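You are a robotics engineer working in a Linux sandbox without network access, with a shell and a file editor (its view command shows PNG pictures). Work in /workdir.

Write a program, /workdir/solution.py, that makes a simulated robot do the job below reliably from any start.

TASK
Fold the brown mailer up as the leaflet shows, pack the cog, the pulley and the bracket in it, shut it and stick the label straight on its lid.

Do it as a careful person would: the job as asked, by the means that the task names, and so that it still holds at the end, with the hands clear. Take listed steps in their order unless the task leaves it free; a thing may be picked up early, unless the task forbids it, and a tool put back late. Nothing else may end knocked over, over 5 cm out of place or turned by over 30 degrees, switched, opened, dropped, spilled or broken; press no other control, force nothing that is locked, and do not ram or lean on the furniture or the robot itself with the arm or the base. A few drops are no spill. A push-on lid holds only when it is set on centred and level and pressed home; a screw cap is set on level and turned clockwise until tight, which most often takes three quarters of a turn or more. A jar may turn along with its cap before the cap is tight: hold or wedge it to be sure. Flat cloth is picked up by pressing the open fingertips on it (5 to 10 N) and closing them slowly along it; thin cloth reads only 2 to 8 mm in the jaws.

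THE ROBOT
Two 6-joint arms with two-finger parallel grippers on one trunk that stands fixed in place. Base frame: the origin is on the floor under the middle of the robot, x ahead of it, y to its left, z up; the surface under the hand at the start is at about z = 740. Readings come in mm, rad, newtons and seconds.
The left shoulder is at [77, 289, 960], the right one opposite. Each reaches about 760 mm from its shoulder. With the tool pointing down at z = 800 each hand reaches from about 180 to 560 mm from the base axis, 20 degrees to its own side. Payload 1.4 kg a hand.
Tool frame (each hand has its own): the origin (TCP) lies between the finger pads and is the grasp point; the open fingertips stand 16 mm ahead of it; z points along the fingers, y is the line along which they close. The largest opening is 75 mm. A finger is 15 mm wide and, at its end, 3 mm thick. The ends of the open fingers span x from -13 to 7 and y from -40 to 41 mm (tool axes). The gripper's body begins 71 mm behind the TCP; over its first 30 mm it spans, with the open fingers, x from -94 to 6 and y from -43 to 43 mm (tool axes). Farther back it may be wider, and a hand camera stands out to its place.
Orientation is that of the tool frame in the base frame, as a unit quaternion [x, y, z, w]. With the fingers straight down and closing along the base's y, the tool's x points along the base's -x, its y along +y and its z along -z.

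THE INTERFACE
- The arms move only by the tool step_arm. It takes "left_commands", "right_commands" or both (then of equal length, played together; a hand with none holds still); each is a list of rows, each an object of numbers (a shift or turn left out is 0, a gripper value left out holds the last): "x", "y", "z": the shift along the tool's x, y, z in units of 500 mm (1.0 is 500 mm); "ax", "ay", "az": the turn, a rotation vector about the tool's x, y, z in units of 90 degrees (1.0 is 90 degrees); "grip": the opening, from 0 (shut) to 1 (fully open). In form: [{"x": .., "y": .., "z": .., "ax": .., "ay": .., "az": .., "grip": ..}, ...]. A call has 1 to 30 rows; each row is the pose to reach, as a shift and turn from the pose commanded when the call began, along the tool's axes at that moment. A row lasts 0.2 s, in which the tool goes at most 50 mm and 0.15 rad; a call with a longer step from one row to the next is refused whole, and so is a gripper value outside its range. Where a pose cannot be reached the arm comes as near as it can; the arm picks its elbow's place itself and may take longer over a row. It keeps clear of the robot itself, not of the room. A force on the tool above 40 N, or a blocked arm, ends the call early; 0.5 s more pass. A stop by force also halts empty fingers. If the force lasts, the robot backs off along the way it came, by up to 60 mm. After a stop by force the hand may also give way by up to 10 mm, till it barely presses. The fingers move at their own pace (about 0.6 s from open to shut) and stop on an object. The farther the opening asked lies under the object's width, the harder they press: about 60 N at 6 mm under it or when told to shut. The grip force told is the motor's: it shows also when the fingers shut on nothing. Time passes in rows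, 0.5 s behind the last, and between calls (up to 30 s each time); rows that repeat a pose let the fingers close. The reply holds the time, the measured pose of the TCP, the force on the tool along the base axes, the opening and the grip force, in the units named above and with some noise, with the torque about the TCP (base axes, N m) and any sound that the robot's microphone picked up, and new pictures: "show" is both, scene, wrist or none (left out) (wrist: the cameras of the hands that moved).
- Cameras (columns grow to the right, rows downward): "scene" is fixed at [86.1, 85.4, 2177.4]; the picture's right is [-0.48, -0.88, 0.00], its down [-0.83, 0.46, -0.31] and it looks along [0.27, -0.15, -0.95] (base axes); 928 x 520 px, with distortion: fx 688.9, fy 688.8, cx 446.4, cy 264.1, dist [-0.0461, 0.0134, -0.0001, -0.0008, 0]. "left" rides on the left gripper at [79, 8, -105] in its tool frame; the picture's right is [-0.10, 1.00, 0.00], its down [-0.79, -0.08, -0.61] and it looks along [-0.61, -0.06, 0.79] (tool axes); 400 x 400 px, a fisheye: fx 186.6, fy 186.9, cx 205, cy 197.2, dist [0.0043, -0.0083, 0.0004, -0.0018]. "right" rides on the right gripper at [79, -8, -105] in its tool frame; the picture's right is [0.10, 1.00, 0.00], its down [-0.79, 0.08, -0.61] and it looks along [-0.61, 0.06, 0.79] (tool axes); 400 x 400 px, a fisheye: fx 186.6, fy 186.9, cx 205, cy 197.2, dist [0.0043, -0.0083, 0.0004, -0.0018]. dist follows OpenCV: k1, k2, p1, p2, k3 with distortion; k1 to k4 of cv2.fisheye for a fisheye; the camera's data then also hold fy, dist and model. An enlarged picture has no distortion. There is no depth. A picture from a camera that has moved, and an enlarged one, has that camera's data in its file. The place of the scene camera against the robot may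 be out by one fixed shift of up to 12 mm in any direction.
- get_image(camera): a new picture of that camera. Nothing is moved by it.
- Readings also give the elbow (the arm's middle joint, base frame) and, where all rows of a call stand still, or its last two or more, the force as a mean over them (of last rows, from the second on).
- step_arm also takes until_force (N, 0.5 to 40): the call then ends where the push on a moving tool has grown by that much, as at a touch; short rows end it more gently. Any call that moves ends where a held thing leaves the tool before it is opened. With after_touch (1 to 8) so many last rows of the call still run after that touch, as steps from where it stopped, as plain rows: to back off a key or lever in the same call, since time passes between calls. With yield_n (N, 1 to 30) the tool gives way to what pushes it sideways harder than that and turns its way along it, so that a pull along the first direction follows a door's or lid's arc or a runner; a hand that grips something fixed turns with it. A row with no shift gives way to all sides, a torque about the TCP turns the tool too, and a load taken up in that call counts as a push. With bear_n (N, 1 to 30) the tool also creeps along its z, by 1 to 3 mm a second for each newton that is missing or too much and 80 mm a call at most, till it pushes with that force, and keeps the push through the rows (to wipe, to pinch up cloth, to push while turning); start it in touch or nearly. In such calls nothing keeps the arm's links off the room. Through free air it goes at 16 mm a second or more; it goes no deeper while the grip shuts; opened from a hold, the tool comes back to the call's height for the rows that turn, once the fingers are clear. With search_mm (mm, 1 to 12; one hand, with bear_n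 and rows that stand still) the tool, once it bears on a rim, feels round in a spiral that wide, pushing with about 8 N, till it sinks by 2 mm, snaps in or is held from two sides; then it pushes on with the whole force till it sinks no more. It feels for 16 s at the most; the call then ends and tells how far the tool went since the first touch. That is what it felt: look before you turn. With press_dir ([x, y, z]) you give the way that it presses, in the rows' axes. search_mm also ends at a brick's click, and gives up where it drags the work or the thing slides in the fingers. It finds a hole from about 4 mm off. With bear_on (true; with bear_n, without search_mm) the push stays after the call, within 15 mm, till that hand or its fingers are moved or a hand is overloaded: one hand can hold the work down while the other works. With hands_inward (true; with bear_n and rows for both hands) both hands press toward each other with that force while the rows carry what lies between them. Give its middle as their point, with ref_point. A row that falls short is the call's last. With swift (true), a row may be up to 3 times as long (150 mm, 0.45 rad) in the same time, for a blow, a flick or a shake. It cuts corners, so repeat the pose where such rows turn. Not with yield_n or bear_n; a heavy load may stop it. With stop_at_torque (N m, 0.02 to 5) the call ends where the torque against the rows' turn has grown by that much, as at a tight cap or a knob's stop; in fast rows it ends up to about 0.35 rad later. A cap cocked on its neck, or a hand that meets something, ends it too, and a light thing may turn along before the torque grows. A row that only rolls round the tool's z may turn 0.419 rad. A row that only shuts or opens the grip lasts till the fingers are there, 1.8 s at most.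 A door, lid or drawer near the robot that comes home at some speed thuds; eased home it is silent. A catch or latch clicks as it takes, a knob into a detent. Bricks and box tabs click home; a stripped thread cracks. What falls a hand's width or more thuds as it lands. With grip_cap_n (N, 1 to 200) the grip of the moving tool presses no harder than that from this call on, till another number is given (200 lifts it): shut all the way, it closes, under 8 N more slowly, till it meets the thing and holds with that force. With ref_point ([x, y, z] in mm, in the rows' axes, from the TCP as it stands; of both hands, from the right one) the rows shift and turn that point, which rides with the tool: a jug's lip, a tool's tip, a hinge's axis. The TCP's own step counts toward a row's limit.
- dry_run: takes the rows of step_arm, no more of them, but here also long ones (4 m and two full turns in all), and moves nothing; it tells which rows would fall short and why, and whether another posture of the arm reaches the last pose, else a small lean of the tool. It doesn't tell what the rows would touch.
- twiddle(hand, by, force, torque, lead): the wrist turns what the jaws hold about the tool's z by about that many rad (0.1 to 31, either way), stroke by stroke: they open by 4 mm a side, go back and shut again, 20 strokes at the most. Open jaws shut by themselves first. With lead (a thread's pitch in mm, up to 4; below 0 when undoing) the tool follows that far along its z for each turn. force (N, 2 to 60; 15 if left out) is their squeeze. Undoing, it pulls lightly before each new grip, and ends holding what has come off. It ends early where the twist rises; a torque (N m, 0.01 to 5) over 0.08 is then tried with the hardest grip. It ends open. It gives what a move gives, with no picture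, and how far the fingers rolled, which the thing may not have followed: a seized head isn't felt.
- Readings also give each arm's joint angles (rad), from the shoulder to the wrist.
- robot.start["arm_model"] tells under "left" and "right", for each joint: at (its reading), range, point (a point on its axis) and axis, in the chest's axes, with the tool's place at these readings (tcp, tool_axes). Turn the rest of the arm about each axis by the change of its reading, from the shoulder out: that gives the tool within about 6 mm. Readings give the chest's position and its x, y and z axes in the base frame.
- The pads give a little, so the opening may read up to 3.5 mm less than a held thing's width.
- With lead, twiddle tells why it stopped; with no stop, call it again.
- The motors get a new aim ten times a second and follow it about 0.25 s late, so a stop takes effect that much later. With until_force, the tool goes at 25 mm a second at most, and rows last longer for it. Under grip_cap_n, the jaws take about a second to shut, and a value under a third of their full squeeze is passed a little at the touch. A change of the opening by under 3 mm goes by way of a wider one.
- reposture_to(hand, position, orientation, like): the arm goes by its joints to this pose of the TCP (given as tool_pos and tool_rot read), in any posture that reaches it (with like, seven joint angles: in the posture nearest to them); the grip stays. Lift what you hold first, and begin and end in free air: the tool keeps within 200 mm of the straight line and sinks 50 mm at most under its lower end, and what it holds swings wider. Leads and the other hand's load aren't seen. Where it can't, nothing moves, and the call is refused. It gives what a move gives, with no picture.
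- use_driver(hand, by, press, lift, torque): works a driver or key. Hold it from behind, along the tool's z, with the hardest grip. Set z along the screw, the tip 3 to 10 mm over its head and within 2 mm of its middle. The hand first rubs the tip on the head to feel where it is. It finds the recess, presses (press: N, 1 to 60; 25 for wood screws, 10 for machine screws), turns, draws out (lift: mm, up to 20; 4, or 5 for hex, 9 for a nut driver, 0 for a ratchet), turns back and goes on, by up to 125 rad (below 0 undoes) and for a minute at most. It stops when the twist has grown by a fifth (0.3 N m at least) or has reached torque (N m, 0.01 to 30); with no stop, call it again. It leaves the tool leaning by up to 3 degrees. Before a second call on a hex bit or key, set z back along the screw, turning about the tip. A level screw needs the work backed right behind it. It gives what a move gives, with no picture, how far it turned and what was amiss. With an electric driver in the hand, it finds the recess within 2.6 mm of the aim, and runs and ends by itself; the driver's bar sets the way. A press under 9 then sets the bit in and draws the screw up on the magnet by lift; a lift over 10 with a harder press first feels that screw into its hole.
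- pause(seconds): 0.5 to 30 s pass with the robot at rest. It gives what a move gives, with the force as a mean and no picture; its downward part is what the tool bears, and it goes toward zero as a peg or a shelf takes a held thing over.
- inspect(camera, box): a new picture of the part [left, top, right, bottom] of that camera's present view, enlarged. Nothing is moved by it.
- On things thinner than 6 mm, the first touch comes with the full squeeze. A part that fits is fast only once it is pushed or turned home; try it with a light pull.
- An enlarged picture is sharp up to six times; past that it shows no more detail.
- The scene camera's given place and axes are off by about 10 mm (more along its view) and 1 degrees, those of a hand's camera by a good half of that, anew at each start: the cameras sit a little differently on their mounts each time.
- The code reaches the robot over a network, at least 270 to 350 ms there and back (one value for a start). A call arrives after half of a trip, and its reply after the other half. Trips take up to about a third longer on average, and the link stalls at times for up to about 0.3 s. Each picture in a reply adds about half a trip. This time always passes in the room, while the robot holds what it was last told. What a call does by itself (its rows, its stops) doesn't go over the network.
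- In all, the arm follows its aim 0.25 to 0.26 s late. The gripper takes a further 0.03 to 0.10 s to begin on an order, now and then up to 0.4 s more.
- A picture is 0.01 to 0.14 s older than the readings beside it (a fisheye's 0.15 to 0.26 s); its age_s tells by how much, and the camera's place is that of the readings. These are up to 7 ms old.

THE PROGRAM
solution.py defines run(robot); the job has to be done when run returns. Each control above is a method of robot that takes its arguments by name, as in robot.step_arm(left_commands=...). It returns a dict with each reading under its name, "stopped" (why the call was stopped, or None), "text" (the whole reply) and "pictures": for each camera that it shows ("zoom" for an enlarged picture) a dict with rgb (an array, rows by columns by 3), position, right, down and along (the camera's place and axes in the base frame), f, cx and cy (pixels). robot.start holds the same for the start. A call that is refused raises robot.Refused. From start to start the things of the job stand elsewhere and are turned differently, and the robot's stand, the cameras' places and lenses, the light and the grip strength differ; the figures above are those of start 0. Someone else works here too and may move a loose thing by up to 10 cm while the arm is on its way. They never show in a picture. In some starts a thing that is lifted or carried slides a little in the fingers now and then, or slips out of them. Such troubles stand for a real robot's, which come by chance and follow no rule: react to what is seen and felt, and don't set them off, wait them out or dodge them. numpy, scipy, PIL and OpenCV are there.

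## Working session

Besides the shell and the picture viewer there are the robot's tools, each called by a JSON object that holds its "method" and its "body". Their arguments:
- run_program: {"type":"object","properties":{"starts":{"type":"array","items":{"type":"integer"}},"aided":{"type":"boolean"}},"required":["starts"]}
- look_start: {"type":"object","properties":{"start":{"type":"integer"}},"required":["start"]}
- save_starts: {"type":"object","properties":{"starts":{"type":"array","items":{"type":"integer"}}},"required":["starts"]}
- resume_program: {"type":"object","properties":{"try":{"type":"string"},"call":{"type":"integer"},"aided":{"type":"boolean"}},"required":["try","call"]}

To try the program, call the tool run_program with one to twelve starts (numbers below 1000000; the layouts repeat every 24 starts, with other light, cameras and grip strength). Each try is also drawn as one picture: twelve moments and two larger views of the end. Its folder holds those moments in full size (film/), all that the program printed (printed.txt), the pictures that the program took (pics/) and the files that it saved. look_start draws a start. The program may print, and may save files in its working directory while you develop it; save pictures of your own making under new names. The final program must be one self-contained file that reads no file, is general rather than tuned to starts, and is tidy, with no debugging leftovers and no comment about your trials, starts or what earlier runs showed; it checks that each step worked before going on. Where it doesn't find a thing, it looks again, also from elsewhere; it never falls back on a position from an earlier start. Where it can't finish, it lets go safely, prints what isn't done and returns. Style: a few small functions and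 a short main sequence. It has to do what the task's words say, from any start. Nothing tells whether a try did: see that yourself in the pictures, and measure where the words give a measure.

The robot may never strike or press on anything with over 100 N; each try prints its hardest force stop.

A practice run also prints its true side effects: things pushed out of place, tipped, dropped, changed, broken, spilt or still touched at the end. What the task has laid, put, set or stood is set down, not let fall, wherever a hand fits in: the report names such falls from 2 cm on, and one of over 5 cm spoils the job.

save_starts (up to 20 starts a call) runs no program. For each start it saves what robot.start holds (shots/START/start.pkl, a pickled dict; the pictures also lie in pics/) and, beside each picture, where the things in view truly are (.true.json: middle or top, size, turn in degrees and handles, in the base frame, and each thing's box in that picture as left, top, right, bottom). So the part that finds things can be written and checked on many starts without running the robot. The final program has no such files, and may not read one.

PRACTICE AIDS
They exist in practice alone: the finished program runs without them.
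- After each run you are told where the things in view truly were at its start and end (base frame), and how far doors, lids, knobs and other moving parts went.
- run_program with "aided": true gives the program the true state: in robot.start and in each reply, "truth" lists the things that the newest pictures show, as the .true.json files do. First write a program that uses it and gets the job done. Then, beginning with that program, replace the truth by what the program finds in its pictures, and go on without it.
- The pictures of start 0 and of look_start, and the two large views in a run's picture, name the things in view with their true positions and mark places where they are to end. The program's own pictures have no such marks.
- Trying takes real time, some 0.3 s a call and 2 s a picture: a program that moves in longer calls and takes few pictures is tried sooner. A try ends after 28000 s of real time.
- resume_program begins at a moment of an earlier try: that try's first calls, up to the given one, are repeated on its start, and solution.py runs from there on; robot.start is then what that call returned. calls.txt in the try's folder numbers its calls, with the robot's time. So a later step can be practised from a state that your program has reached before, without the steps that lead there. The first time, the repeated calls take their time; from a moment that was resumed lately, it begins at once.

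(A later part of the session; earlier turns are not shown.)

```bash
cd /workdir/dev; cat calib.py fold.py table.py main.py
```

```text
from arm import *

# ---------------------------------------------------------------- calibration
FINGER_ENDS = np.array([(5.5, -38.7, -0.4), (5.5, 38.7, -0.4)])


def finger_ends(view, tips):
    """Pixels of the ends of the two open fingers."""
    grey = cv2.GaussianBlur(view.rgb[..., 0], (0, 0), 0.7)
    found = []
    for end in FINGER_ENDS:
        at, root = view.project(apply(tips, [end, end + vec(0, np.sign(end[1]) * 6, -45)]))
        size = np.linalg.norm(at - root)
        rows, columns = np.indices(grey.shape)
        pixels = np.stack([columns, rows], -1)
        near = np.linalg.norm(pixels - at, axis=-1) < size
        dark, light = np.percentile(grey[near], (3, 60))
        _, parts, stats, _ = cv2.connectedComponentsWithStats(np.uint8(near & (grey < (dark + light) / 2)))
        finger = pixels[parts == 1 + stats[1:, cv2.CC_STAT_AREA].argmax()]
        way = (at - root) / size
        reach = finger @ way
        last = finger[reach > reach.max() - size / 12].mean(0)
        found.append(last + way * (reach.max() + 0.4 - last @ way))
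    return np.array(found)


def fit_arms(sights, blank):
    """Fit the arms' errors to what their cameras saw: (motor angles, the view posed against the blank, the pixels of
    the fingertips) for each picture. Gives the blank's pose as the arms have it."""
    size = ERROR_SPREAD.size
    loads = {hand: [gravity_torques(hand.name, q) for q, _, _ in seen] for hand, seen in sights.items()}
    fingers = {hand: np.median([pixels for _, _, pixels in seen], 0) for hand, seen in sights.items()}
    known = {}

    def tips_for(hand, errors):
        key = (hand.name, errors[:4].tobytes())
        if key not in known:
            known[key] = [true_tips(hand.name, q, errors, load) for (q, _, _), load in zip(sights[hand], loads[hand])]
        return known[key]

    def unpack(x):
        return blank @ planar(*x[:3]) @ inverse(blank), x[3:].reshape(-1, *ERROR_SPREAD.shape) * ERROR_SPREAD

    def residuals(x):
        moved, all_errors = unpack(x)
        out = [x[3:]]
        for hand, errors in zip(sights, all_errors):
            unmount = inverse(hand.mount @ nudge(errors[4]))
            for tips, (_, view, _) in zip(tips_for(hand, errors), sights[hand]):
                gap = inverse(tips) @ moved @ view.pose @ unmount
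                out += [gap[:3, 3] / 0.7, rotvec(gap[:3, :3]) / 0.003]
            out.append((view.project(apply(view.pose @ unmount, FINGER_ENDS)) - fingers[hand]).ravel() / 0.3)
        return np.concatenate(out)

    fit = least_squares(residuals, np.zeros(3 + len(sights) * size), loss='soft_l1', f_scale=2, max_nfev=15)
    fit_arms.res = fit.fun[2 * size:]  #D
    moved, all_errors = unpack(fit.x)
    for hand, errors in zip(sights, all_errors):
        hand.errors = errors
    return moved @ blank


def posture(point, heading, pitch=0.0, bank=0.0, part=(0, 0, 0)):
    """A pose of the right hand: camera toward heading, leaning that way by pitch and to the right of it by bank.
    This part of the hand (fingertip frame) lies at the point."""
    axes = turn(EZ, heading) @ turn(EY, pitch) @ turn(EX, bank) @ np.diag([1.0, -1, -1])
    return frame(axes, point) @ frame(p=-vec(*part))


def pointing(point, azimuth, dip, roll, part=(0, 0, 0)):
    """A pose of the right hand: fingers toward azimuth, dipping by dip, the camera rolled from below toward the left."""
    axes = turn(EZ, azimuth) @ turn(EY, dip) @ turn(EX, roll) @ aim(EX, -EZ)
    return frame(axes, point) @ frame(p=-vec(*part))


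def for_hand(hand, pose):
    """A pose given for the right hand in the box frame, mirrored if it is the left hand that takes it."""
    return np.diag([-hand.side, 1, 1, 1]) @ pose @ np.diag([1, -hand.side, 1, 1])


def park(rig, hand):
    rig.jump(hand, posture((200, 560 * hand.side, TABLE + 240), 180))


VIEWPOINTS = [posture((170, 0, 110), -90), posture((150, -40, 100), -90, 42, -30), posture((50, -70, 100), -90, 38, 10),
              posture((-20, 0, 110), -82, 12, -43), posture((50, -40, 100), 0, 30, 10), pointing((110, 55, 110), 165, 50, 100),
              posture((55, 110, 80), 0, 35), pointing((120, 55, 90), 168, 36, -40), pointing((110, -40, 80), 175, 48, -25),
              posture((170, 20, 90), -90, -20, -40), posture((70, -50, 70), -75, 22, -22), posture((85, 0, 60), -90, 35)]


def calibrate(rig, blank, count):
    """Look at the flat blank from several postures to learn where hands and cameras truly are. Gives its pose."""
    sights = {hand: [] for hand in rig.hands}
    place = table_pose(*np.clip(blank[:2, 3], (380, -30), (430, 70)), -90)
    before = rig.scene_view(surroundings(blank, {}))
    place_camera(before, blank)
    for hand in rig.hands:
        rig.move(hand, Step(grip=OPEN))
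        for pose in VIEWPOINTS[:count]:
            rig.jump(hand, place @ for_hand(hand, pose))
            rig.wait()
            view = rig.hand_view(hand)
            fingers = finger_ends(view, hand.pose)
            if place_camera(view, blank) > 110:
                sights[hand].append((hand.q, view, fingers))
        park(rig, hand)
        if len(sights[hand]) < 0.6 * count:
            raise Failed(f'the {hand.name} camera does not see the blank')
    after = rig.scene_view(surroundings(blank, {}))
    place_camera(after, blank)
    if np.linalg.norm(apply(before.pose @ inverse(after.pose), blank[:3, 3]) - blank[:3, 3]) > 3:
        raise Failed('the blank moved while it was looked at')
    found = fit_arms(sights, blank)
    view = rig.scene_view(surroundings(found, {}))
    given = view.pose
    place_camera(view, found)
    rig.scene_error = view.pose @ inverse(given) @ rig.scene_error
    note('calibrated', [len(s) for s in sights.values()], fit_arms.res.std(), np.abs(fit_arms.res).max())  #D
    return found
from calib import *

# ---------------------------------------------------------------- handling the mailer
def arc(centre, radius, degrees, start, toward=EZ):
    return vec(*centre) + radius * (np.cos(np.radians(degrees)) * start + np.sin(np.radians(degrees)) * toward)


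def sweep(first, last, step=10.0):
    return np.linspace(first, last, int(abs(last - first) / step) + 2)


def folded(panels, points, folds):
    frames = np.array(list(panel_frames(folds).values()))[panels]
    return np.einsum('nij,nj->ni', frames[:, :3, :3], points) + frames[:, :3, 3]


def visible_edges(eye, folds):
    """Points on the cut edges and sharp creases that an eye (box frame) sees: their panels, and their places and
    directions on the flat blank."""
    names, edges = list(PANELS) + ['nothing'], []
    for i, (name, (points, outward)) in enumerate(RIMS.items()):
        creases = {PANELS[name][0]: name, **{child: child for child in folds if PANELS[child][0] == name}}
        sharp = [abs(folds.get(creases.get(names[j]), 90)) > 45 for j in panel_at(points + outward)]
        edges += [(np.full(sum(sharp), i), points[sharp] + z * EZ, np.cross(EZ, outward[sharp])) for z in (0, CARD)]
    panels, points, along = map(np.concatenate, zip(*edges))
    places, seen = folded(panels, points, folds), np.ones(len(points), bool)
    for i, T in enumerate(panel_frames(folds).values()):
        start = apply(inverse(T), places)
        rays = unit(apply(inverse(T), eye) - start)
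        for z in (0, CARD):
            way = (z - start[:, 2:]) / rays[:, 2:]
            seen &= (way[:, 0] < 2) | (panel_at(start + way * rays) != i)
    return panels[seen], points[seen], along[seen]


def climb(strengths, slopes, x, tries):
    """The change of x (in standard deviations) that shifts most edge points, at these slopes, onto strong places."""
    random, rows, middle = np.random.default_rng(0), np.arange(len(slopes)), strengths.shape[1] // 2
    steps = np.vstack([0 * x, random.normal(size=(tries - 1, len(x))) - x])
    ways = np.vstack([np.eye(len(x)), np.linalg.svd(slopes, full_matrices=False)[2]])
    for span, blur in ((2.5, 5), (1.5, 3), (0.4, 1.5)):
        near = np.max([np.roll(strengths, d, 1) * np.exp(-0.5 * (d / blur) ** 2) for d in range(-12, 13)], 0)
        for way in ways:
            options = steps[:, None] + span * np.linspace(-1, 1, 15)[:, None] * np.abs(np.linspace(-1, 1, 15))[:, None] * way
            cells = np.clip(2 * options @ slopes.T + middle + 0.5, 0, 2 * middle).astype(int)
            scores = near[rows, cells].sum(-1) - 1.2 * np.sum((x + options) ** 2, -1)
            steps = options[np.arange(tries), scores.argmax(1)]
    return steps[scores.max(1).argmax()]


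class Tracker:
    """Fits the mailer's edges to one picture."""

    def __init__(self, view):
        self.view, self.light = view, np.log(cv2.GaussianBlur(view.rgb, (0, 0), 0.7) + 25)
        warmth = view.chroma().sum(-1)
        grey = cv2.morphologyEx(np.uint8(warmth < 0.45 * np.percentile(warmth, 70)), cv2.MORPH_OPEN, np.ones((4, 4)))
        self.arms = np.float32(cv2.dilate(grey, np.ones((9, 9))))

    def profiles(self, pose, folds, reach):
        """The edge points that should show, the picture's direction across each, how like an edge the picture is at
        each half pixel that way, and which points no arm hides."""
        panels, points, along = visible_edges(apply(inverse(pose), self.view.pose[:3, 3]), folds)
        places, ahead = (apply(pose, folded(panels, p, folds)) for p in (points, points + along))
        at, normals = across(self.view, places, ahead - places)
        lines = at[:, None] + normals[:, None] * np.arange(-reach, reach + 0.1, 0.5)[:, None]
        light = sum(sample(self.light, lines + d * normals[:, None, ::-1] * (1, -1)) for d in range(-3, 4)) / 7
        change = np.linalg.norm(np.gradient(light, axis=1), axis=2)
        change -= cv2.morphologyEx(change, cv2.MORPH_OPEN, np.ones((1, 13)))
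        clear = (sample(self.arms, lines) < 0.5) & self.view.holds(lines)
        return panels, points, normals, clear * change ** 2 / (change ** 2 + 0.025 ** 2), clear[:, 2 * reach]

    def evidence(self, pose, folds):
        """How many edge points show where they should, and how many are missing."""
        *_, strengths, clear = self.profiles(pose, folds, 7)
        shown = strengths[:, 10:19].max(1) > 0.4
        return vec(np.sum(clear & shown), np.sum(clear & ~shown))

    def fit(self, pose, folds, bent):
        def state(x):
            return pose @ planar(*x[:3] * (6, 6, 3)), {name: folds[name] + d * (10 if name in bent else 4) for name, d in zip(folds, x[3:])}
        def pixels(x):
            at, angles = state(x)
            return self.view.project(apply(at, folded(panels, points, angles)))
        x = np.zeros(3 + len(folds))
        for tries in (12, 4, 1):
            panels, points, normals, strengths, _ = self.profiles(*state(x), 50)
            moves = np.array([pixels(x + 0.1 * d) for d in np.eye(len(x))]) - pixels(x)
            x = x + climb(strengths, np.sum(moves * normals, -1).T / 0.1, x, tries)
        return state(x)

    def find(self, pose, folds, bent):
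        """The pose and folds that fit best, where the bent creases may be far from the given angles.
        Also gives the share of edge points that then show."""
        expected = folds
        pose, folds = self.fit(pose, folds, bent)
        for name in bent:
            def rating(angle):
                return self.evidence(pose, {**folds, name: angle}) @ (1, -1) - abs(angle - expected[name]) / 6
            angle = max(folds[name] + np.arange(-90, 41, 5 if 'ear' in name else 3), key=rating)
            if abs(angle - folds[name]) > 8:
                pose, folds = self.fit(pose, {**folds, name: angle}, bent)
        shown, missing = self.evidence(pose, folds)
        return pose, folds, shown / (shown + missing + 15)


class Mailer:
    def __init__(self, rig, pose):
        self.rig, self.pose, self.folds = rig, pose, dict.fromkeys(list(PANELS)[1:], 0.0)

    def path(self, hand, steps):
        """Steps given for the right hand in the box frame, as this hand has to take them."""
        axes = self.pose[:3, :3] * (-hand.side, 1, 1)
        maps = (lambda pose: self.pose @ for_hand(hand, pose), float, lambda push: axes @ push,
                lambda part: vec(1, -hand.side, 1) * part, lambda twist: -hand.side * axes @ twist)
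        steps = [step if isinstance(step, Step) else Step(step) for step in steps]
        return [Step(*(None if value is None else to_hand(value) for to_hand, value in zip(maps, step))) for step in steps]

    def move(self, hand, *steps, **options):
        return self.rig.move(hand, *self.path(hand, steps), **options)

    def move_both(self, paths, **options):
        return self.rig.move_both({hand: self.path(hand, steps) for hand, steps in paths.items()}, **options)

    def press(self, hand, pose, grip, force, height=25):
        self.move(hand, Step(frame(p=height * EZ) @ pose, grip))
        self.move(hand, pose, Step(push=-force * EZ), speed=60)

    def release(self, hand, height=40):
        self.rig.move(hand, Step(push=FREE), frame(p=height * EZ) @ hand.goal, speed=100)

    def look(self, **expected):
        """Find the mailer and the angles of its creases again. Those named have been bent to about the given angles."""
        bent = {name.replace('_', ' '): angle for name, angle in expected.items()}
        self.folds.update(bent)
        fits = [Tracker(self.rig.scene_view(surroundings(self.pose, self.folds, 40))).find(self.pose, self.folds, bent)]
        if fits[0][2] < 0.68:
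            view = self.rig.scene_view(surroundings(self.pose, self.folds, 130))
            chart = Chart(view, self.pose, 480, 3)
            rough = chart.match(chart.of(card_map(view, self.pose)), faces_of(self.folds), self.pose, range(-48, 49, 3), 0.0002)[0]
            fits.append(Tracker(self.rig.scene_view(surroundings(rough, self.folds, 40))).find(rough, self.folds, bent))
        self.pose, self.folds, share = max(fits, key=lambda fit: fit[2])
        self.seen = share  #D
        if share < 0.55:
            raise Failed('the mailer is not to be seen as it should be')
from parts import *

# ---------------------------------------------------------------- the place to work
BLANK_MIDDLE, BLANK_RADIUS = vec(0, 45, 0), 252
# What the hands and the mailer sweep at the height of the things on the table (box frame).
WORKING_ROOM = both_halves([(265, -200), (318, -80), (318, 105), (245, 150), (150, 200)])
LOW_ROOM = both_halves([(262, -50), (285, 50), (285, 130)])


def distances(mask):
    """From each cell to the edge of a mask, below 0 inside it."""
    return cv2.distanceTransform(np.uint8(mask == 0), cv2.DIST_L2, 5) - cv2.distanceTransform(np.uint8(mask > 0), cv2.DIST_L2, 5)


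class Table:
    """The table as the scene camera shows it, and the places chosen on it for the flat blank and for the box."""

    def __init__(self, view, blank, places):
        self.chart = chart = Chart(view, table_pose(500, 0), 640, 4)
        card, light = chart.of(card_map(view, blank)), chart.of(view.rgb[..., 0])
        x, y = chart.points[..., 0], chart.points[..., 1]
        wood = cv2.morphologyEx(np.uint8((card < 0) & (light > 0.68 * np.median(light[card < 0]))), cv2.MORPH_OPEN, np.ones((3, 3)))
        self.front, self.left = x[0, wood.sum(0) > 0.35 * wood.sum(0).max()].min(), y[wood.sum(1) > 0.3 * wood.sum(1).max(), 0].max()
        loose = chart.cover(faces_of({}), blank) + sum(chart.cover([raised(circle(34), 8)], pose) for pose in places)
        busy = (card == 0) & chart.seen & (x > self.front + 30) & (y < self.left - 12) & (distances(loose) > 2)
        busy = cv2.morphologyEx(np.uint8(busy), cv2.MORPH_OPEN, np.ones((4, 4)))
        self.room = chart.cell * distances(cv2.morphologyEx(busy, cv2.MORPH_CLOSE, np.ones((9, 9))))
        self.flat = self.station(375, 100, np.vstack([rim(WORKING_ROOM, 10)[0], rim(PANELS['tuck'][3], 10)[0]]))
        self.upright = self.station(405, 75, rim(WORKING_ROOM, 10)[0])
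        way = apply(self.flat, BLANK_MIDDLE) - apply(blank, BLANK_MIDDLE)
        swept = sum(chart.cover(faces_of({}), shift(*t * way) @ blank) for t in np.linspace(0, 1, 9))
        swept += chart.cover([raised(circle(BLANK_RADIUS + 12, BLANK_MIDDLE[:2])), raised(LOW_ROOM)], self.flat)
        self.aside = chart.cell * distances(swept + chart.cover([raised(LOW_ROOM)], self.upright))

    def at(self, values, points):
        return sample(values, self.chart.cells(points).reshape(1, -1, 2)).min()

    def station(self, best_x, inset, outline):
        """The place nearest to best_x that is at least inset from the table's edge and has room for the outline."""
        def cost(pose):
            lack = max(0, 10 - self.at(self.room, apply(pose, raised(outline)))) + max(0, self.front + inset - pose[0, 3])
            return abs(pose[0, 3] - best_x) + 0.3 * abs(pose[1, 3] - 25) + 4 * lack
        return min((table_pose(x, y, -90) for x in range(best_x - 25, 445, 5) for y in range(0, 111, 5)), key=cost)

    def is_aside(self, pose, margin):
        p = pose[:3, 3]
        return min(self.at(self.aside, p), self.at(self.room, p) - 15, p[0] - self.front, self.left - p[1]) > margin


def slide(box, target, force=9.0):
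    """Press both hands on the flat blank, either side of its middle, and slide it toward a pose."""
    rig, start, end = box.rig, box.pose @ shift(*BLANK_MIDDLE), target @ shift(*BLANK_MIDDLE)
    def spot(hand):
        spots = [hand.side * radius * blend(start, end, 0.5)[1, :3] for radius in (110, 100, 120, 130, 90, 80)]
        return next((p for p in spots if panel_at(circle(14, (BLANK_MIDDLE + p)[:2])).min() >= 0), spots[-1])
    def step(hand, t, height=2.0, press=force):
        at, ahead = (apply(blend(start, end, u), spot(hand) + height * EZ) for u in (t, t + 0.01))
        return Step(frame(aim((0.25, -0.3 * hand.side, -1), (-1, hand.side, 0)), at), 0.0, press * (0.55 * unit(ahead - at) - EZ))
    for hand in rig.hands:
        if hand.goal[2, 3] > TABLE + 150:
            rig.jump(hand, step(hand, 0, 120).pose)
    rig.move_both({hand: [step(hand, 0, 30, 0)] for hand in rig.hands})
    rig.move_both({hand: [step(hand, 0, press=0), Step(push=-force * EZ)] for hand in rig.hands}, speed=50)
    rig.move_both({hand: [step(hand, t) for t in np.linspace(0, 1, 7)] for hand in rig.hands}, speed=60)
    rig.move_both({hand: [Step(push=-force * EZ), Step(push=FREE), step(hand, 1, 30, 0)] for hand in rig.hands}, speed=80)
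    box.pose = target


def bring_blank(box, station):
    """Slide the flat blank to its station and turn it there till its lid points away from the robot."""
    middle = apply(station, BLANK_MIDDLE)
    for _ in range(14):
        box.look()
        off, yaw = np.linalg.norm(apply(box.pose, BLANK_MIDDLE) - middle), wrap(yaw_of(box.pose) - yaw_of(station))
        if off < 8 and abs(yaw) < 4:
            return
        slide(box, about(middle, EZ, yaw if off > 22 else yaw - np.clip(yaw, -62, 62)) @ station)
    raise Failed('the blank does not slide to its place')
from label import *

# ---------------------------------------------------------------- the job
def find_blank(rig):
    view, middle = rig.scene_view(), table_pose(470, 0)
    chart = Chart(view, middle, 500, 5)
    blank, mean = chart.match(chart.of(card_map(view, middle)), faces_of({}), middle, range(0, 360, 3))
    if mean < 0.6:
        raise Failed('the flat mailer is not to be seen')
    return blank


def measure(box, count):
    for attempt in range(3):
        try:
            box.pose = calibrate(box.rig, find_blank(box.rig), count)
            note('G', box.pose)  #D
            return
        except Failed as e:
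            note(e)  #D
            if attempt == 2:
                raise


def park_both(rig):
    for hand in rig.hands:
        rise(rig, hand)


def survey(box, job):
    rig = box.rig
    for hand in rig.hands:
        park(rig, hand)
    measure(box, 6)
    job['table'] = table = Table(rig.scene_view(), box.pose, find_parts(rig, PARTS).values())
    note('table', table.front, table.left, table.flat[:2, 3], table.upright[:2, 3])  #D


def clear(box, job):
    make_ready(box.rig, list(PARTS), job['table'])


def bring(box, job):
    bring_blank(box, job['table'].flat)
    park_both(box.rig)


def recalibrate(box, job):
    measure(box, len(VIEWPOINTS))
    make_ready(box.rig, list(PARTS), job['table'])


def beside(box, hand):
    box.rig.jump(hand, box.pose @ for_hand(hand, posture((220, -20, 150), -90, 15)))


def walls(box, job):
    for hand in box.rig.hands:
        beside(box, hand)
    box.folds = dict.fromkeys(box.folds, 0.0)
    box.look()
    start_walls(box)
    carry(box, box.rig.left, job['table'].upright)
    box.look()


def overbend(box, job):
    left, right = box.rig.hands
    overbend_front(box)
    overbend_back(box)
    leave_handle(box, left)
    box.move(left, posture((200, -20, 130), -90, 20))
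    box.look()


def right_side(box, job):
    make_side(box, box.rig.right, box.rig.left)


def right_lock(box, job):
    lock_side(box, box.rig.right, box.rig.left)
    leave_side(box, box.rig.right)
    box.look(front=86, back=88)


def left_side(box, job):
    make_side(box, box.rig.left, box.rig.right)


def left_lock(box, job):
    lock_side(box, box.rig.left, box.rig.right)
    leave_side(box, box.rig.left)
    park_both(box.rig)
    box.look(front=88, back=88)


def packing(box, job):
    pack(box, job['table'])


def flaps(box, job):
    left, right = box.rig.hands
    for hand in box.rig.hands:
        beside(box, hand)
    box.look()
    take_side(box, left)
    box.look()
    fold_tuck(box, right)
    fold_wing(box, right)
    drop_side(box, left)
    take_side(box, right)
    box.look()
    fold_wing(box, left)
    drop_side(box, right)
    box.look()


def shutting(box, job):
    left, right = box.rig.hands
    steady(box, right)
    box.look()
    tuck_in(box, left)
    press_lid(box, left)
    box.release(right, 60)
    park_both(box.rig)
    box.folds.update(lid=88, tuck=92)
    box.look()


def labelling(box, job):
    stick_label(box, job['table'])
    box.look()


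PHASES = [survey, clear, bring, recalibrate, walls, overbend, right_side, right_lock, left_side, left_lock, packing, flaps, shutting, labelling]
```

```bash
cd /workdir/dev; cat steps.py shut.py label.py
```

```text
from table import *

FLOOR_HOLD = pointing((33, 0, 3), 178, 62, 0, (6, 0, 0))
REAR_HOLD = pointing((44, 28, 3), 190, 62, 0, (6, 0, 0))
FLAP_HOLD = posture((-143, 0, 3), -82, 12, -43, (6, 0, 0))
HOLD = 19.0
SIDE_PANELS = ('outer', 'top', 'inner', 'front ear', 'back ear')


def handle(y, pitch, slope=50):
    """The pose that pinches the raised end of the side flap."""
    return about(vec(168, 0, 1.4), EY, 90 - slope) @ posture((168, y, 48), -90, pitch)


def regrip(box, hand, pose):
    box.move(hand, Step(grip=12), pose, *SHUT)


def lift_flap(box, hand, helper):
    """Raise the end of a flat side flap by pressing a finger against its edge, pinch it, and start both its creases."""
    def edge(angle, radius, push=FREE):
        opening = np.interp(angle, (20, 80), (50, 20))
        return Step(posture(arc((166, 0, 0), radius, angle, EX), -90, 0, -6, (0, -opening / 2, 0)), opening, push)
    c = (-hand.side * 150, 0, 0)
    box.expect(check=0)
    box.move_both({hand: [Step(posture((220, 0, 90), -90), 50)], helper: [Step(shift(120, 0, 90) @ FLAP_HOLD, 0)]})
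    box.press(helper, FLAP_HOLD, 0, 14)
    box.move(hand, edge(15, 82))
    box.move(hand, edge(0, 77), edge(0, 77, -2 * EZ), edge(0, 69.5, -2 * EZ), speed=40)
    box.move_both({hand: [Step(push=(-9, 0, -2))], helper: [Step(push=(-5, 0, -16))]}, speed=40)
    box.move(hand, *(edge(a, 69.5, -arc(FREE, 9 * min(1, (75 - a) / 40), max(0, a - 10), EX)) for a in sweep(5, 55)), speed=60)
    box.move_both({hand: [edge(68, 62, -2 * EX), edge(76, 52, -2 * EX), Step(handle(0, 0, 76), 12, FREE), *SHUT],
                   helper: [Step(push=-15 * EZ)]}, speed=60)
    box.peek('lift', hand, c)
    box.move(hand, *(Step(shift(-2, 0, 4) @ handle(0, 0, a), None, (-4, 0, 8)) for a in (76, 86)), speed=60)
    box.peek('pull', hand, c)
    box.move(hand, Step(push=FREE), *(handle(0, 0, a) for a in sweep(85, 50)))
    box.expect(**{hand.name + '_top': 20, hand.name + '_inner': 25})


def tipped(angle):
    """The floor tipped up about its back crease (above 0) or its front crease (below 0)."""
    return about(vec(0, np.copysign(HALF_DEPTH, angle), CARD / 2), -EX, angle)


def tip_over(box, hand, grasp, first, last):
    box.move(hand, *(tipped(a) @ grasp for a in sweep(first, last)), speed=80)


def carry(box, hand, target):
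    """Slide the blank to a new place by its pinched flap."""
    grasp = inverse(box.pose) @ hand.goal
    box.rig.move(hand, *(blend(box.pose, target, t) @ grasp for t in np.linspace(0, 1, 5)), speed=80)
    box.pose = target


def take_handle(box, hand, grasp):
    box.move(hand, Step(handle(0, 0, 55) @ shift(0, 0, -70), 40), handle(0, 0, 45) @ shift(0, 0, -30))
    box.move(hand, handle(0, 0, 45), Step(grip=15), grasp, *SHUT, speed=80)


def leave_handle(box, hand):
    box.move(hand, Step(grip=25), handle(0, 0, 48), handle(0, 0, 55) @ shift(0, 0, -70))


def start_walls(box):
    left, right = box.rig.hands
    lift_flap(box, right, left)
    leave_handle(box, right)
    box.release(left, 60)
    box.look(right_top=12, right_inner=32)
    lift_flap(box, left, right)
    grasp = handle(5, -20)
    regrip(box, left, grasp)
    box.release(right, 30)
    box.press(right, posture((30, -85, 3), 0, 25, 5, (6, 0, 0)), 0, HOLD)
    tip_over(box, left, grasp, 0, -58)
    tip_over(box, left, grasp, -58, -30)
    box.release(right, 100)
    tip_over(box, left, grasp, -30, 0)
    box.press(right, posture((55, 113, 3), 0, 35, 0, (6, 0, 0)), 0, HOLD, 60)
    regrip(box, left, handle(-20, 38))
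    for grasp, first, top, rest, then in ((handle(-20, 38), 0, 60, 30, handle(-20, 80)), (handle(-20, 80), 30, 88, 46, handle(0, 20))):
        tip_over(box, left, grasp, first, top)
        tip_over(box, left, grasp, top, rest)
        regrip(box, left, tipped(rest) @ then)
    box.release(right, 20)
    box.move(right, posture((220, 113, 60), 0, 35, 0), shift(190, 0, 150) @ FLOOR_HOLD)
    tip_over(box, left, handle(0, 20), 46, -4)
    box.expect(check=1)
    box.look(back=36, front=26, left_top=12, left_inner=36)


def against_handle(box, steps, **options):
    """The right hand pushes along the box's depth, and the left one, on the flap, takes the counter force."""
    left, right = box.rig.hands
    grasp, counter = handle(0, 0), []
    for step in steps:
        (x, y, z), (_, along, down) = apply(step.pose, step.part), step.push
        height = max(0, z + down * (HALF_DEPTH - y * np.sign(along)) / max(abs(along), 0.1))
        counter.append(Step(grasp, None, (0, -along * min(1, 0.4 + height / 40), 0), apply(inverse(grasp), (-x, y, height))))
    box.move_both({right: steps, left: counter}, **options)


def overbend_back(box):
    left, right = box.rig.hands
    def behind(a, push=0.0):
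        x, *lean = (np.interp(a, (58, 100, 125, 160), v)
                    for v in ((42, 50, 60, 60), (170, 187, 194, 192), (10, 40, 44, 43), (100, 82, 71, 58)))
        radius = np.interp(a, (62, 100, 125, 133), (186, 165, 88, 56))
        tip = arc(arc((x, HALF_DEPTH, 1.4), radius, a, EY), 3, a - 90, EY)
        return Step(pointing(tip, *lean, (6, 0, 0)), 0, arc(FREE, push / radius, a + 90, EY), FREE)
    start = behind(53).pose
    box.move(right, shift(130, -130, 60) @ start, shift(115, 0, 0) @ start)
    box.expect(check=0)
    tip_over(box, left, handle(0, 0), 0, -30)
    box.peek('tilted')
    box.move(right, start, behind(60))
    tip_over(box, left, handle(0, 0), -30, 0)
    box.peek('flat')
    for a0, a1 in ((62, 100), (100, 125), (125, 133), (133, 146), (146, 152)):
        against_handle(box, [behind(a, np.interp(a, (50, 85, 133, 146, 152), (0, 220, 220, 550, 750))) for a in sweep(a0, a1)], speed=100)
        box.peek(a1, right, (0, 60, 0), (6, 0, 0), back=a1)
    against_handle(box, [behind(a, np.interp(a, (85, 150), (0, 150))) for a in sweep(150, 72, 6)])
    box.expect(check=1, back=87)
    box.move(right, shift(100, 0, 20) @ behind(72).pose, shift(190, 0, 150) @ FLOOR_HOLD)
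    box.look(back=82)


def overbend_front(box):
    left, right = box.rig.hands
    def hook(a, push=0.0):
        tip = arc(arc((55, -HALF_DEPTH, 0), WALL, a, -EY), -13, max(a, 70), -EY)
        return Step(posture(tip, 0, 25, 20, (0, 22, 0)), 44, arc(FREE, push, a + 90 + max(0, 45 - a), -EY))
    box.press(right, REAR_HOLD, 0, HOLD, 60)
    leave_handle(box, left)
    box.look()
    box.move(left, Step(shift(0, -20, 60) @ hook(25).pose, 44), shift(0, -10, 0) @ hook(25).pose)
    box.expect(check=0)
    box.move(left, *(hook(a, np.interp(a, (25, 58, 140), (0, 4, 6.5))) for a in sweep(25, 140)), speed=60)
    box.peek('hook', left, part=(0, 22, 0), front=140)
    for a, f in ((148, 11), (153, 14)):
        box.move(left, hook(a, f), speed=60)
        box.peek('hook', left, part=(0, 22, 0))
    box.move(left, *(hook(a, np.interp(a, (80, 140), (0, 5))) for a in sweep(140, 76)), shift(0, -3, 60) @ hook(76).pose)
    box.expect(check=1, front=84)
    box.look(front=80, left_front_ear=-15, right_front_ear=-15)
    take_handle(box, left, handle(0, 0))
    box.release(right, 100)


def fold_ear(box, hand, side):
    name = hand.name + ('_back_ear' if side > 0 else '_front_ear')
    leans = ((168, 165), (33, 40), (-34, -32)) if side > 0 else ((155, 180), (42, 48), (-25, -22))
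    def at(a, push=0.0):
        tip = arc((EAR_FOLD, side * 55.5, 23), 38, a - 7, EX, -side * EY)
        return Step(pointing(tip, *(np.interp(a, (0, 135), v) for v in leans)), 0,
                    arc(-EZ * push * np.interp(a, (70, 130), (0, 0.8)), push, a + 90, EX, -side * EY))
    start = shift(0, min(0, side * 6), 0) @ at(min(-28, box.folds[name.replace('_', ' ')] - 16)).pose
    box.move(hand, Step(shift(45, 0, 66) @ start @ frame(turn(EZ, 15)), 0), shift(22, 0, 12) @ start, start)
    box.expect(check=0)
    last = 158 if side > 0 else 140
    for a0, a1 in ((-5, 110), (110, last)):
        box.move(hand, *(at(a, np.interp(a, (0, 20, 60, 140), (0, 1.5, 1.8, 3.3))) for a in sweep(a0, a1)), speed=50)
        box.peek(a1, hand, (-hand.side * 40, side * 50, 0), **{name: a1})
    box.move(hand, *(at(a, np.interp(a, (80, 140), (0, 2.5))) for a in sweep(last, 55, 20)))
    box.expect(check=1, **{name: 77})
    box.move(hand, shift(40, 0, 60) @ at(55).pose @ frame(turn(EZ, 12)))
    box.look(**{name: 78})


def raise_side(box, hand):
    def carried(a):
        return shift(*arc((HALF_LENGTH - 168, 0, 0), 74.8, a, EX)) @ handle(-10, 25, np.interp(a, (0, 88), (50, 102)))
    n, c = hand.name, (-hand.side * 90, 0, 0)
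    box.expect(check=0)
    take_handle(box, hand, carried(0))
    box.move(hand, *map(carried, sweep(0, 88)), speed=80)
    box.peek('raised', hand, c, **{n + '_outer': 80})
    box.move(hand, *map(carried, sweep(88, 50)), Step(grip=30), shift(0, 0, 40) @ carried(50))
    box.look(**{hand.name + '_outer': 40})


def straddle(x, z, opening, tilt, push=FREE, lean=27, y=-12):
    return Step(about(vec(x, y, z), EX, lean) @ posture((x, y, z), -90, 0, -tilt, (6, opening / 2, 0)), opening, vec(*push))


def palm(opening, force):
    """The hand astride the rolled wall, pressing its top with the palm."""
    x = min(90, 98 - opening / 2)
    return Step(straddle(x, 10, 0, 0, FREE, 42, 19).pose, opening, -force * EZ, (6, x - 90, -87))


def roll_side(box, hand):
    def over(a):
        tip = arc(arc((HALF_LENGTH, 0, 0), 74.8, a, EX), 45, a + np.interp(a, (48, 90), (36, 62)), EX)
        return straddle(*tip[::2], 60, min(40, a + 6))
    n, c = hand.name, (-hand.side * 80, 0, 0)
    box.move(hand, straddle(210, 150, 60, 20), straddle(200, 80, 60, 30))
    box.move(hand, *map(over, sweep(26, 90)), straddle(48, 76, 52, 25, (0, 0, -2), 30, -5),
             straddle(50, 52, 46, 10, (0, 0, -1.5), 38, 10), speed=60)
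    box.peek('over', hand, c, (6, 22, 0), **{n + '_outer': 90, n + '_back_ear': 90, n + '_front_ear': 90})
    box.move(hand, straddle(52, 30, 46, 0, (0, 0, -2), 40, 18), palm(46, 1), palm(46, 6), speed=40)
    box.folds.update({f'{hand.name} {part}': a for part, a in zip(SIDE_PANELS, (90, 35, 110, 90, 90))})
    box.peek('astride', hand, c, (6, 0, 0))


def front_hold(height, angle=90):
    return about(vec(0, -HALF_DEPTH, CARD / 2), EX, 90 - angle) @ posture((55, -HALF_DEPTH, height), 0, 33, 0, (6, 0, 0))


def hold_front(box, hand):
    """Pinch the front wall upright and bear down on it."""
    box.move(hand, Step(shift(50, 0, 0) @ front_hold(130, 84), 44), front_hold(90, 84))
    box.move(hand, front_hold(42, 84), Step(front_hold(42, 86), 8), *SHUT, Step(front_hold(42), None, -13 * EZ), speed=80)


def leave_front(box, hand):
    box.move(hand, Step(push=FREE), Step(grip=26), Step(), shift(25, 0, 0) @ front_hold(90, 85), speed=80)
    box.move(hand, shift(110, 0, 0) @ front_hold(150))


def behind_lid(a, push=0.0):
    return Step(pointing(arc((52, HALF_DEPTH + 3, 1), 185, a, EY), 170, 25, 100, (6, 0, 0)), 0, -push * EY)


def hold_back(box, hand):
    box.move(hand, Step(shift(140, -130, 60) @ behind_lid(55).pose, 0), shift(110, 0, 0) @ behind_lid(55).pose, behind_lid(57))
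    box.expect(check=0)
    box.move(hand, behind_lid(75, 0.2), behind_lid(92, 0.6), speed=60)
    box.peek('back', hand, (0, 70, 0), (6, 0, 0))


def leave_back(box, hand):
    box.move(hand, behind_lid(65), shift(110, 0, 20) @ behind_lid(65).pose, shift(140, -130, 60) @ behind_lid(55).pose)
    box.expect(check=1, back=83)


def press_home(box, hand):
    """Squeeze the rolled wall shut and press it down till its tab clicks into the floor."""
    c = (-hand.side * 80, 0, 0)
    clicks = box.rig.clicks
    box.move(hand, palm(hand.grip, 2), palm(10, 2), palm(12, 13), speed=40)
    box.peek('closed', hand, c, (6, 0, 0))
    for force, opening in ((20, 12), (24, 10), (27, 12), (27, 10)):
        if box.rig.clicks == clicks:
            box.move(hand, palm(6, force), Step(), Step(), palm(opening, force), Step(), Step(), speed=40)
            box.peek(force, hand, c, (6, 0, 0))
    box.move(hand, palm(14, 6), speed=80)
    return box.rig.clicks > clicks


def lock_side(box, hand, helper):
    """The tab only goes in while the front and back walls stand upright, so the helper holds them in turn."""
    for hold, leave, opening in 2 * ((hold_back, leave_back, 46), (hold_front, leave_front, 20)):
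        box.move(hand, palm(opening, 6), speed=60)
        box.look()
        hold(box, helper)
        locked = press_home(box, hand)
        leave(box, helper)
        if locked:
            box.folds.update({f'{hand.name} {part}': 90.0 for part in SIDE_PANELS})
            return
    raise Failed(f'the {hand.name} wall does not lock')


def leave_side(box, hand):
    box.move(hand, palm(24, 0), straddle(75, 30, 30, 0, FREE, 38, 8), straddle(75, 100, 30, 0, FREE, 35, -20), speed=80)
    box.move(hand, straddle(180, 160, 30, 0, FREE, 20, -60))


def make_side(box, hand, helper):
    hold_front(box, helper)
    box.look(front=90)
    fold_ear(box, hand, 1)
    fold_ear(box, hand, -1)
    raise_side(box, hand)
    roll_side(box, hand)
    leave_front(box, helper)
from steps import *

# ---------------------------------------------------------------- shutting the lid
HINGE = vec(0, 54.5, 69.4)
LID = TUCK_FOLD - LID_FOLD


def swung(lid, tuck=0.0):
    """How the upright lid, or its tuck flap, moves as their creases bend."""
    return shift(0, np.interp(lid, (0, 15), (0, -4)), 0) @ about(HINGE, EX, lid) @ about(HINGE + LID * EZ, EX, tuck)


def take_side(box, hand):
    def at(z, opening):
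        return Step(posture((89.5, -28 - 1.0 * (z - 52), z), -90, 48, 0, (6, 0, 0)), opening)
    box.move(hand, Step(shift(60, 0, 40) @ at(100, 30).pose, 30), at(100, 30))
    box.move(hand, at(53, 30), *SHUT, Step(push=-5 * EZ), speed=80)


def drop_side(box, hand):
    box.move(hand, Step(grip=16, push=FREE), posture((91, -86, 110), -90, 48, 0, (6, 0, 0)), speed=80)
    box.move(hand, posture((200, -80, 150), -90, 25))


def steady(box, hand):
    """Bear on the top of a side wall from outside, clear of the lid's way."""
    pose = about(vec(88, 5, 71), EY, 45) @ posture((88, 5, 71), -90, 10, 0, (6, 4.5, 0))
    box.move(hand, Step(shift(70, -30, 50) @ pose, 9), shift(20, 0, 5) @ pose)
    box.move(hand, shift(0, 0, 3) @ pose, Step(), Step(), Step(pose, None, -9 * EZ), speed=40)


def fold_tuck(box, hand, first=0):
    spot = HINGE + (42, 1.4, LID + 42)
    def at(a, opening=None, push=0.0):
        lid = np.interp(a, (30, 88, 100), (-2, -6, 2))
        pose = swung(lid, a) @ about(spot, EX, min(0, 76 - a - lid)) @ pointing(spot, 180, 22, 0, (6, -(opening or 2) / 2, 0))
        return Step(pose, opening, push * unit((HINGE - 8 * EY - apply(swung(lid, a), spot)) * (0, 1, 1)))
    start, away = at(first).pose, shift(100, -40, 0) @ at(0).pose @ frame(turn(EX, 15))
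    box.move(hand, Step(away, 50), shift(55, 0, 10) @ start, start, *SHUT)
    box.expect(check=0)
    box.move(hand, *(at(a, None, np.interp(a, (40, 82), (0, 5))) for a in sweep(first, 82)), speed=80)
    box.peek('tuck', hand, (0, 50, 150))
    for a0, a1 in ((85, 105), (105, 116)):
        box.move(hand, *(at(a, np.interp(a, (85, 122), (4, 30)), 5) for a in sweep(a0, a1)), speed=60)
        box.peek('tuck', hand, (0, 50, 150))
    box.move(hand, *(at(a, 40) for a in sweep(110, 70, 20)), shift(70, 0, 5) @ at(70, 40).pose, away)
    box.expect(check=1)
    box.look(tuck=65)


def fold_wing(box, hand):
    def at(x, y, opening):
        return Step(pointing(HINGE + (WING_FOLD + x, 2 + y, 45), np.interp(x, (-20, 60), (180, 155)), 25, 0, (0, opening / 2, 0)), opening)
    c = (-hand.side * 70, 50, 120)
    box.move(hand, Step(shift(0, 0, 70) @ at(90, 25, 58).pose, 58), at(85, 25, 58), at(42, 25, 58))
    box.expect(check=0)
    box.move(hand, *(at(*arc(FREE, 46, a, EX, -EY)[:2], 58) for a in sweep(-20, 70)), speed=80)
    box.peek('wing', hand, c)
    box.move(hand, *(at(*arc(FREE, 46, a, EX, -EY)[:2], 58) for a in sweep(70, 120)), speed=80)
    box.peek('wing', hand, c)
    box.move(hand, at(-35, -22, 30), at(-38, -9, 11), Step(), Step(), speed=60)
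    box.peek('wing', hand, c)
    box.move(hand, at(-30, -35, 45), at(0, -45, 58), at(30, -35, 58), shift(0, 0, 60) @ at(90, -35, 58).pose)
    box.expect(check=1, **{hand.name + '_wing': 92})
    box.look(**{hand.name + '_wing': 90})


def tuck_in(box, hand):
    def astride(lid, depth, opening, push=0.0, slack=0.0, pull=0.0):
        rear = apply(swung(lid), HINGE + (15, 1.4 + slack, LID - depth))
        pose = about(rear, EX, np.interp(lid, (0, 65), (0, 40))) @ posture(rear, 0, 30, 0, (6, -opening / 2, 0))
        return Step(pose, opening, swung(lid)[:3, :3] @ (0, 0.3 * push - pull, -push))
    start = astride(0, -30, 58, slack=14)
    box.move(hand, Step(shift(100, -40, 20) @ start.pose, 58), shift(0, 0, 25) @ start.pose)
    box.expect(check=0)
    for a in ((0, -15, 60, 2, 12), (0, 5, 60, 3, 12), (0, 22, 54, 4, 8), (0, 28, 44, 3), (20, 30, 41, 2, 0, 1.5), (45, 32, 39, 1, 0, 2.5), (66, 34, 38, 0, 0, 3), (76, 34, 38, 0, 0, 3.3), (76, 14, 44, -1.5, 0, 2.5)):
        box.move(hand, astride(*a), speed=50)
        box.peek(a, hand, (0, 0, 100), lid=a[0], tuck=110)


def on_lid(lid, force, opening=50):
    """One finger on the lid, the other before the front wall."""
    tip = apply(swung(lid), HINGE + (25, 2, LID - 20))
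    return Step(about(tip, EX, 20) @ posture(tip, 0, 30, 0, (6, -opening / 2, 0)), opening, -force * swung(lid)[:3, 1])


def press_lid(box, hand):
    box.move(hand, on_lid(80, 3), on_lid(88, 3), on_lid(88, 3, 16), Step(), Step(), speed=40)
    box.peek('squeezed', hand, (0, 0, 100))
    box.move(hand, on_lid(88, 3), on_lid(90, 5), on_lid(88, 0), on_lid(55, 0), speed=40)
    box.move(hand, posture((200, 0, 200), -45, 20))
from shut import *

# ---------------------------------------------------------------- the label
LABEL = raised(both_halves([(30, -40), (30, 40)]))
FEEDER_TOP = raised(both_halves([(60, -59), (60, 59)]))
FEEDER_HEIGHT = 75.0
LABEL_SPOT = vec(21, 2, 71)     # the label's middle on the lid (box frame)
PINCH = vec(0, -29, 0)          # where the label is held (its own frame)


def spot_label(view, near, radius, yaws):
    """The pose of the label within the plane of a pose near it, or None."""
    chart, light = Chart(view, near, radius, 0.8), view.rgb.min(-1)
    pale = chart.of((view.chroma().sum(-1) < 0.42) & (light > 0.6 * np.percentile(chart.of(light), 97)))
    score = np.where(cv2.morphologyEx(pale, cv2.MORPH_CLOSE, np.ones((9, 9))) > 0.5, 1, -chart.of(0.3 + 0.7 * (view.rgb[..., 0] > 75)))
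    pose = chart.match(score, [LABEL], near, yaws)[0]
    pose, mean = chart.match(score, [LABEL], pose, np.arange(-3, 3.1, 0.5))
    spot_label.mean = mean  #D
    return pose if mean > 0.6 else None


def find_label(rig, table):
    """Find the dark feeder, and the label that juts out from its top."""
    area = planar(table.front + 290, -380, 0, TABLE + FEEDER_HEIGHT)
    view = rig.scene_view(apply(area, raised(circle(300))))
    chart = Chart(view, area, 270, 3)
    dark = (view.rgb[..., 0] < 90) & (view.chroma().sum(-1) < 0.3)
    feeder = chart.match(chart.of(dark - 0.2), [FEEDER_TOP], area, range(0, 90, 6))[0]
    label = spot_label(rig.scene_view(apply(feeder, raised(circle(125)))), feeder, 125, range(0, 180, 4))
    if label is None:
        rig.jump(rig.right, posture(feeder[:3, 3] + (-50, 0, 100), 180, 10))
        rig.wait()
        label = spot_label(rig.hand_view(rig.right), feeder, 160, range(0, 180, 4))
        park(rig, rig.right)
    if label is None:
        raise Failed('the label is not on its feeder')
    label = label if (inverse(label) @ feeder)[1, 3] > 0 else label @ planar(0, 0, 180)
    note('found', 'label', label, spot_label.mean)  #D
    return label


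def offered(dip, height=0.0):
    """The label with its far edge over its place on the lid, and its near end raised by dip (box frame)."""
    return shift(*LABEL_SPOT + (0, 40, 1 + height)) @ frame(turn(EX, -dip)) @ shift(0, -40, 0)


def take_label(box, hand, label):
    """Pinch the label's free end and peel it off. Gives the fingertips' pose in the label's frame, or None."""
    def rating(dip, slant, roll):
        grasp = pointing(PINCH, 90 + slant, 0, roll)
        taking, laying = label @ about(PINCH, EX, -dip) @ grasp, box.pose @ offered(30) @ grasp
        return min(ease(hand, T, []) for T in (taking, taking @ shift(0, 0, -40), laying)) - dip / 100 - abs(slant - 15) / 200
    dip, slant, roll = max(((dip, slant, roll) for dip in (35, 45, 55) for slant in range(-30, 46, 15) for roll in (90, -90)),
                           key=lambda way: rating(*way))
    note('label way', dip, slant, roll, rating(dip, slant, roll))  #D
    rig, grasp = box.rig, pointing(PINCH, 90 + slant, 0, roll)
    pose = label @ about(PINCH, EX, -dip) @ grasp
    rig.move(hand, Step(grip=44))
    rig.jump(hand, shift(0, 0, 60) @ pose @ shift(0, 0, -45))
    rig.move(hand, pose @ shift(0, 0, -45), Step(), Step())
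    seen = spot_label(rig.hand_view(hand), label, 90, range(-12, 13, 4))
    note('close look', None if seen is None else ((inverse(label) @ seen)[:2, 3], yaw_of(inverse(label) @ seen)), spot_label.mean)  #D
    if seen is not None and np.linalg.norm(seen[:3, 3] - label[:3, 3]) > 12:
        rise(rig, hand)
        return None
    rig.move(hand, pose, *SHUT, speed=60)
    rig.move(hand, *(shift(*label[:3, :3] @ (0, 0.25 * z, z)) @ pose for z in (45, 100)), speed=50)
    return about(PINCH, EX, 4) @ grasp


def lay_label(box, hand, helper, grasp):
    """Set the label's far edge on the lid, hold it there with the other hand, and draw the fingers out from its near end."""
    def held(dip, height=0.0, bend=0.0):
        return offered(dip, height) @ about(PINCH, EX, -bend) @ grasp
    box.move(hand, shift(150, 20, 0) @ held(38, 50), held(34, 20))
    box.rig.wait()
    expected = hand.pose @ inverse(grasp)
    seen = spot_label(box.rig.scene_view(apply(expected, raised(circle(90)))), expected, 90, range(-30, 31, 4))
    note('in hand', None if seen is None else ((inverse(expected) @ seen)[:2, 3], yaw_of(inverse(expected) @ seen)), spot_label.mean)  #D
    if seen is None:
        return False
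    grasp = inverse(seen) @ hand.goal
    box.look()
    box.move(helper, Step(grip=0))
    box.rig.jump(helper, box.pose @ for_hand(helper, shift(140, 0, 90) @ fingertip(0, 26)))
    box.move_both({hand: [held(34, 12)], helper: [shift(10, 0, 35) @ fingertip(0, 26)]})
    box.move(hand, held(33), held(18, 0, 15), speed=40)
    box.press(helper, fingertip(0, 26), 0, 4)
    box.move(hand, held(13, 0, 20), Step(grip=10), Step(), *(shift(*p) @ held(13, 0, 20) for p in ((5, -12, 3), (20, -40, 8))), speed=35)
    box.move(hand, shift(130, -10, 70) @ held(13, 0, 35))
    box.release(helper, 14)
    return True


def fingertip(x, y):
    """The left hand's pose (given as for the right) that presses on this point of the stuck label."""
    return posture((LABEL_SPOT + (x, y, 0)) * (-1, 1, 1), 0, 30, 0, (6, 0, 0))


def dab_label(box, hand):
    """Press the label on, row by row from its far end."""
    spots = [(x, y) for y, side in zip((33, 16, 0, -16, -33), (1, -1, 1, -1, 1)) for x in (-21 * side, 0, 21 * side)]
    for x, y in spots:
        pose, above = fingertip(x, y), shift(0, 0, 14 - 0.12 * y) @ fingertip(x, y)
        box.move(hand, above, pose, Step(push=-4 * EZ), Step(), Step(push=FREE), above, speed=70)


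def stick_label(box, table):
    rig = box.rig
    for _ in range(3):
        grasp = take_label(box, rig.right, find_label(rig, table))
        laid = grasp is not None and lay_label(box, rig.right, rig.left, grasp)
        park(rig, rig.right)
        if laid:
            box.look()
            dab_label(box, rig.left)
            box.move(rig.left, posture((200, 0, 200), -45, 20))
            park(rig, rig.left)
            return
    raise Failed('the label does not come off its feeder')
```

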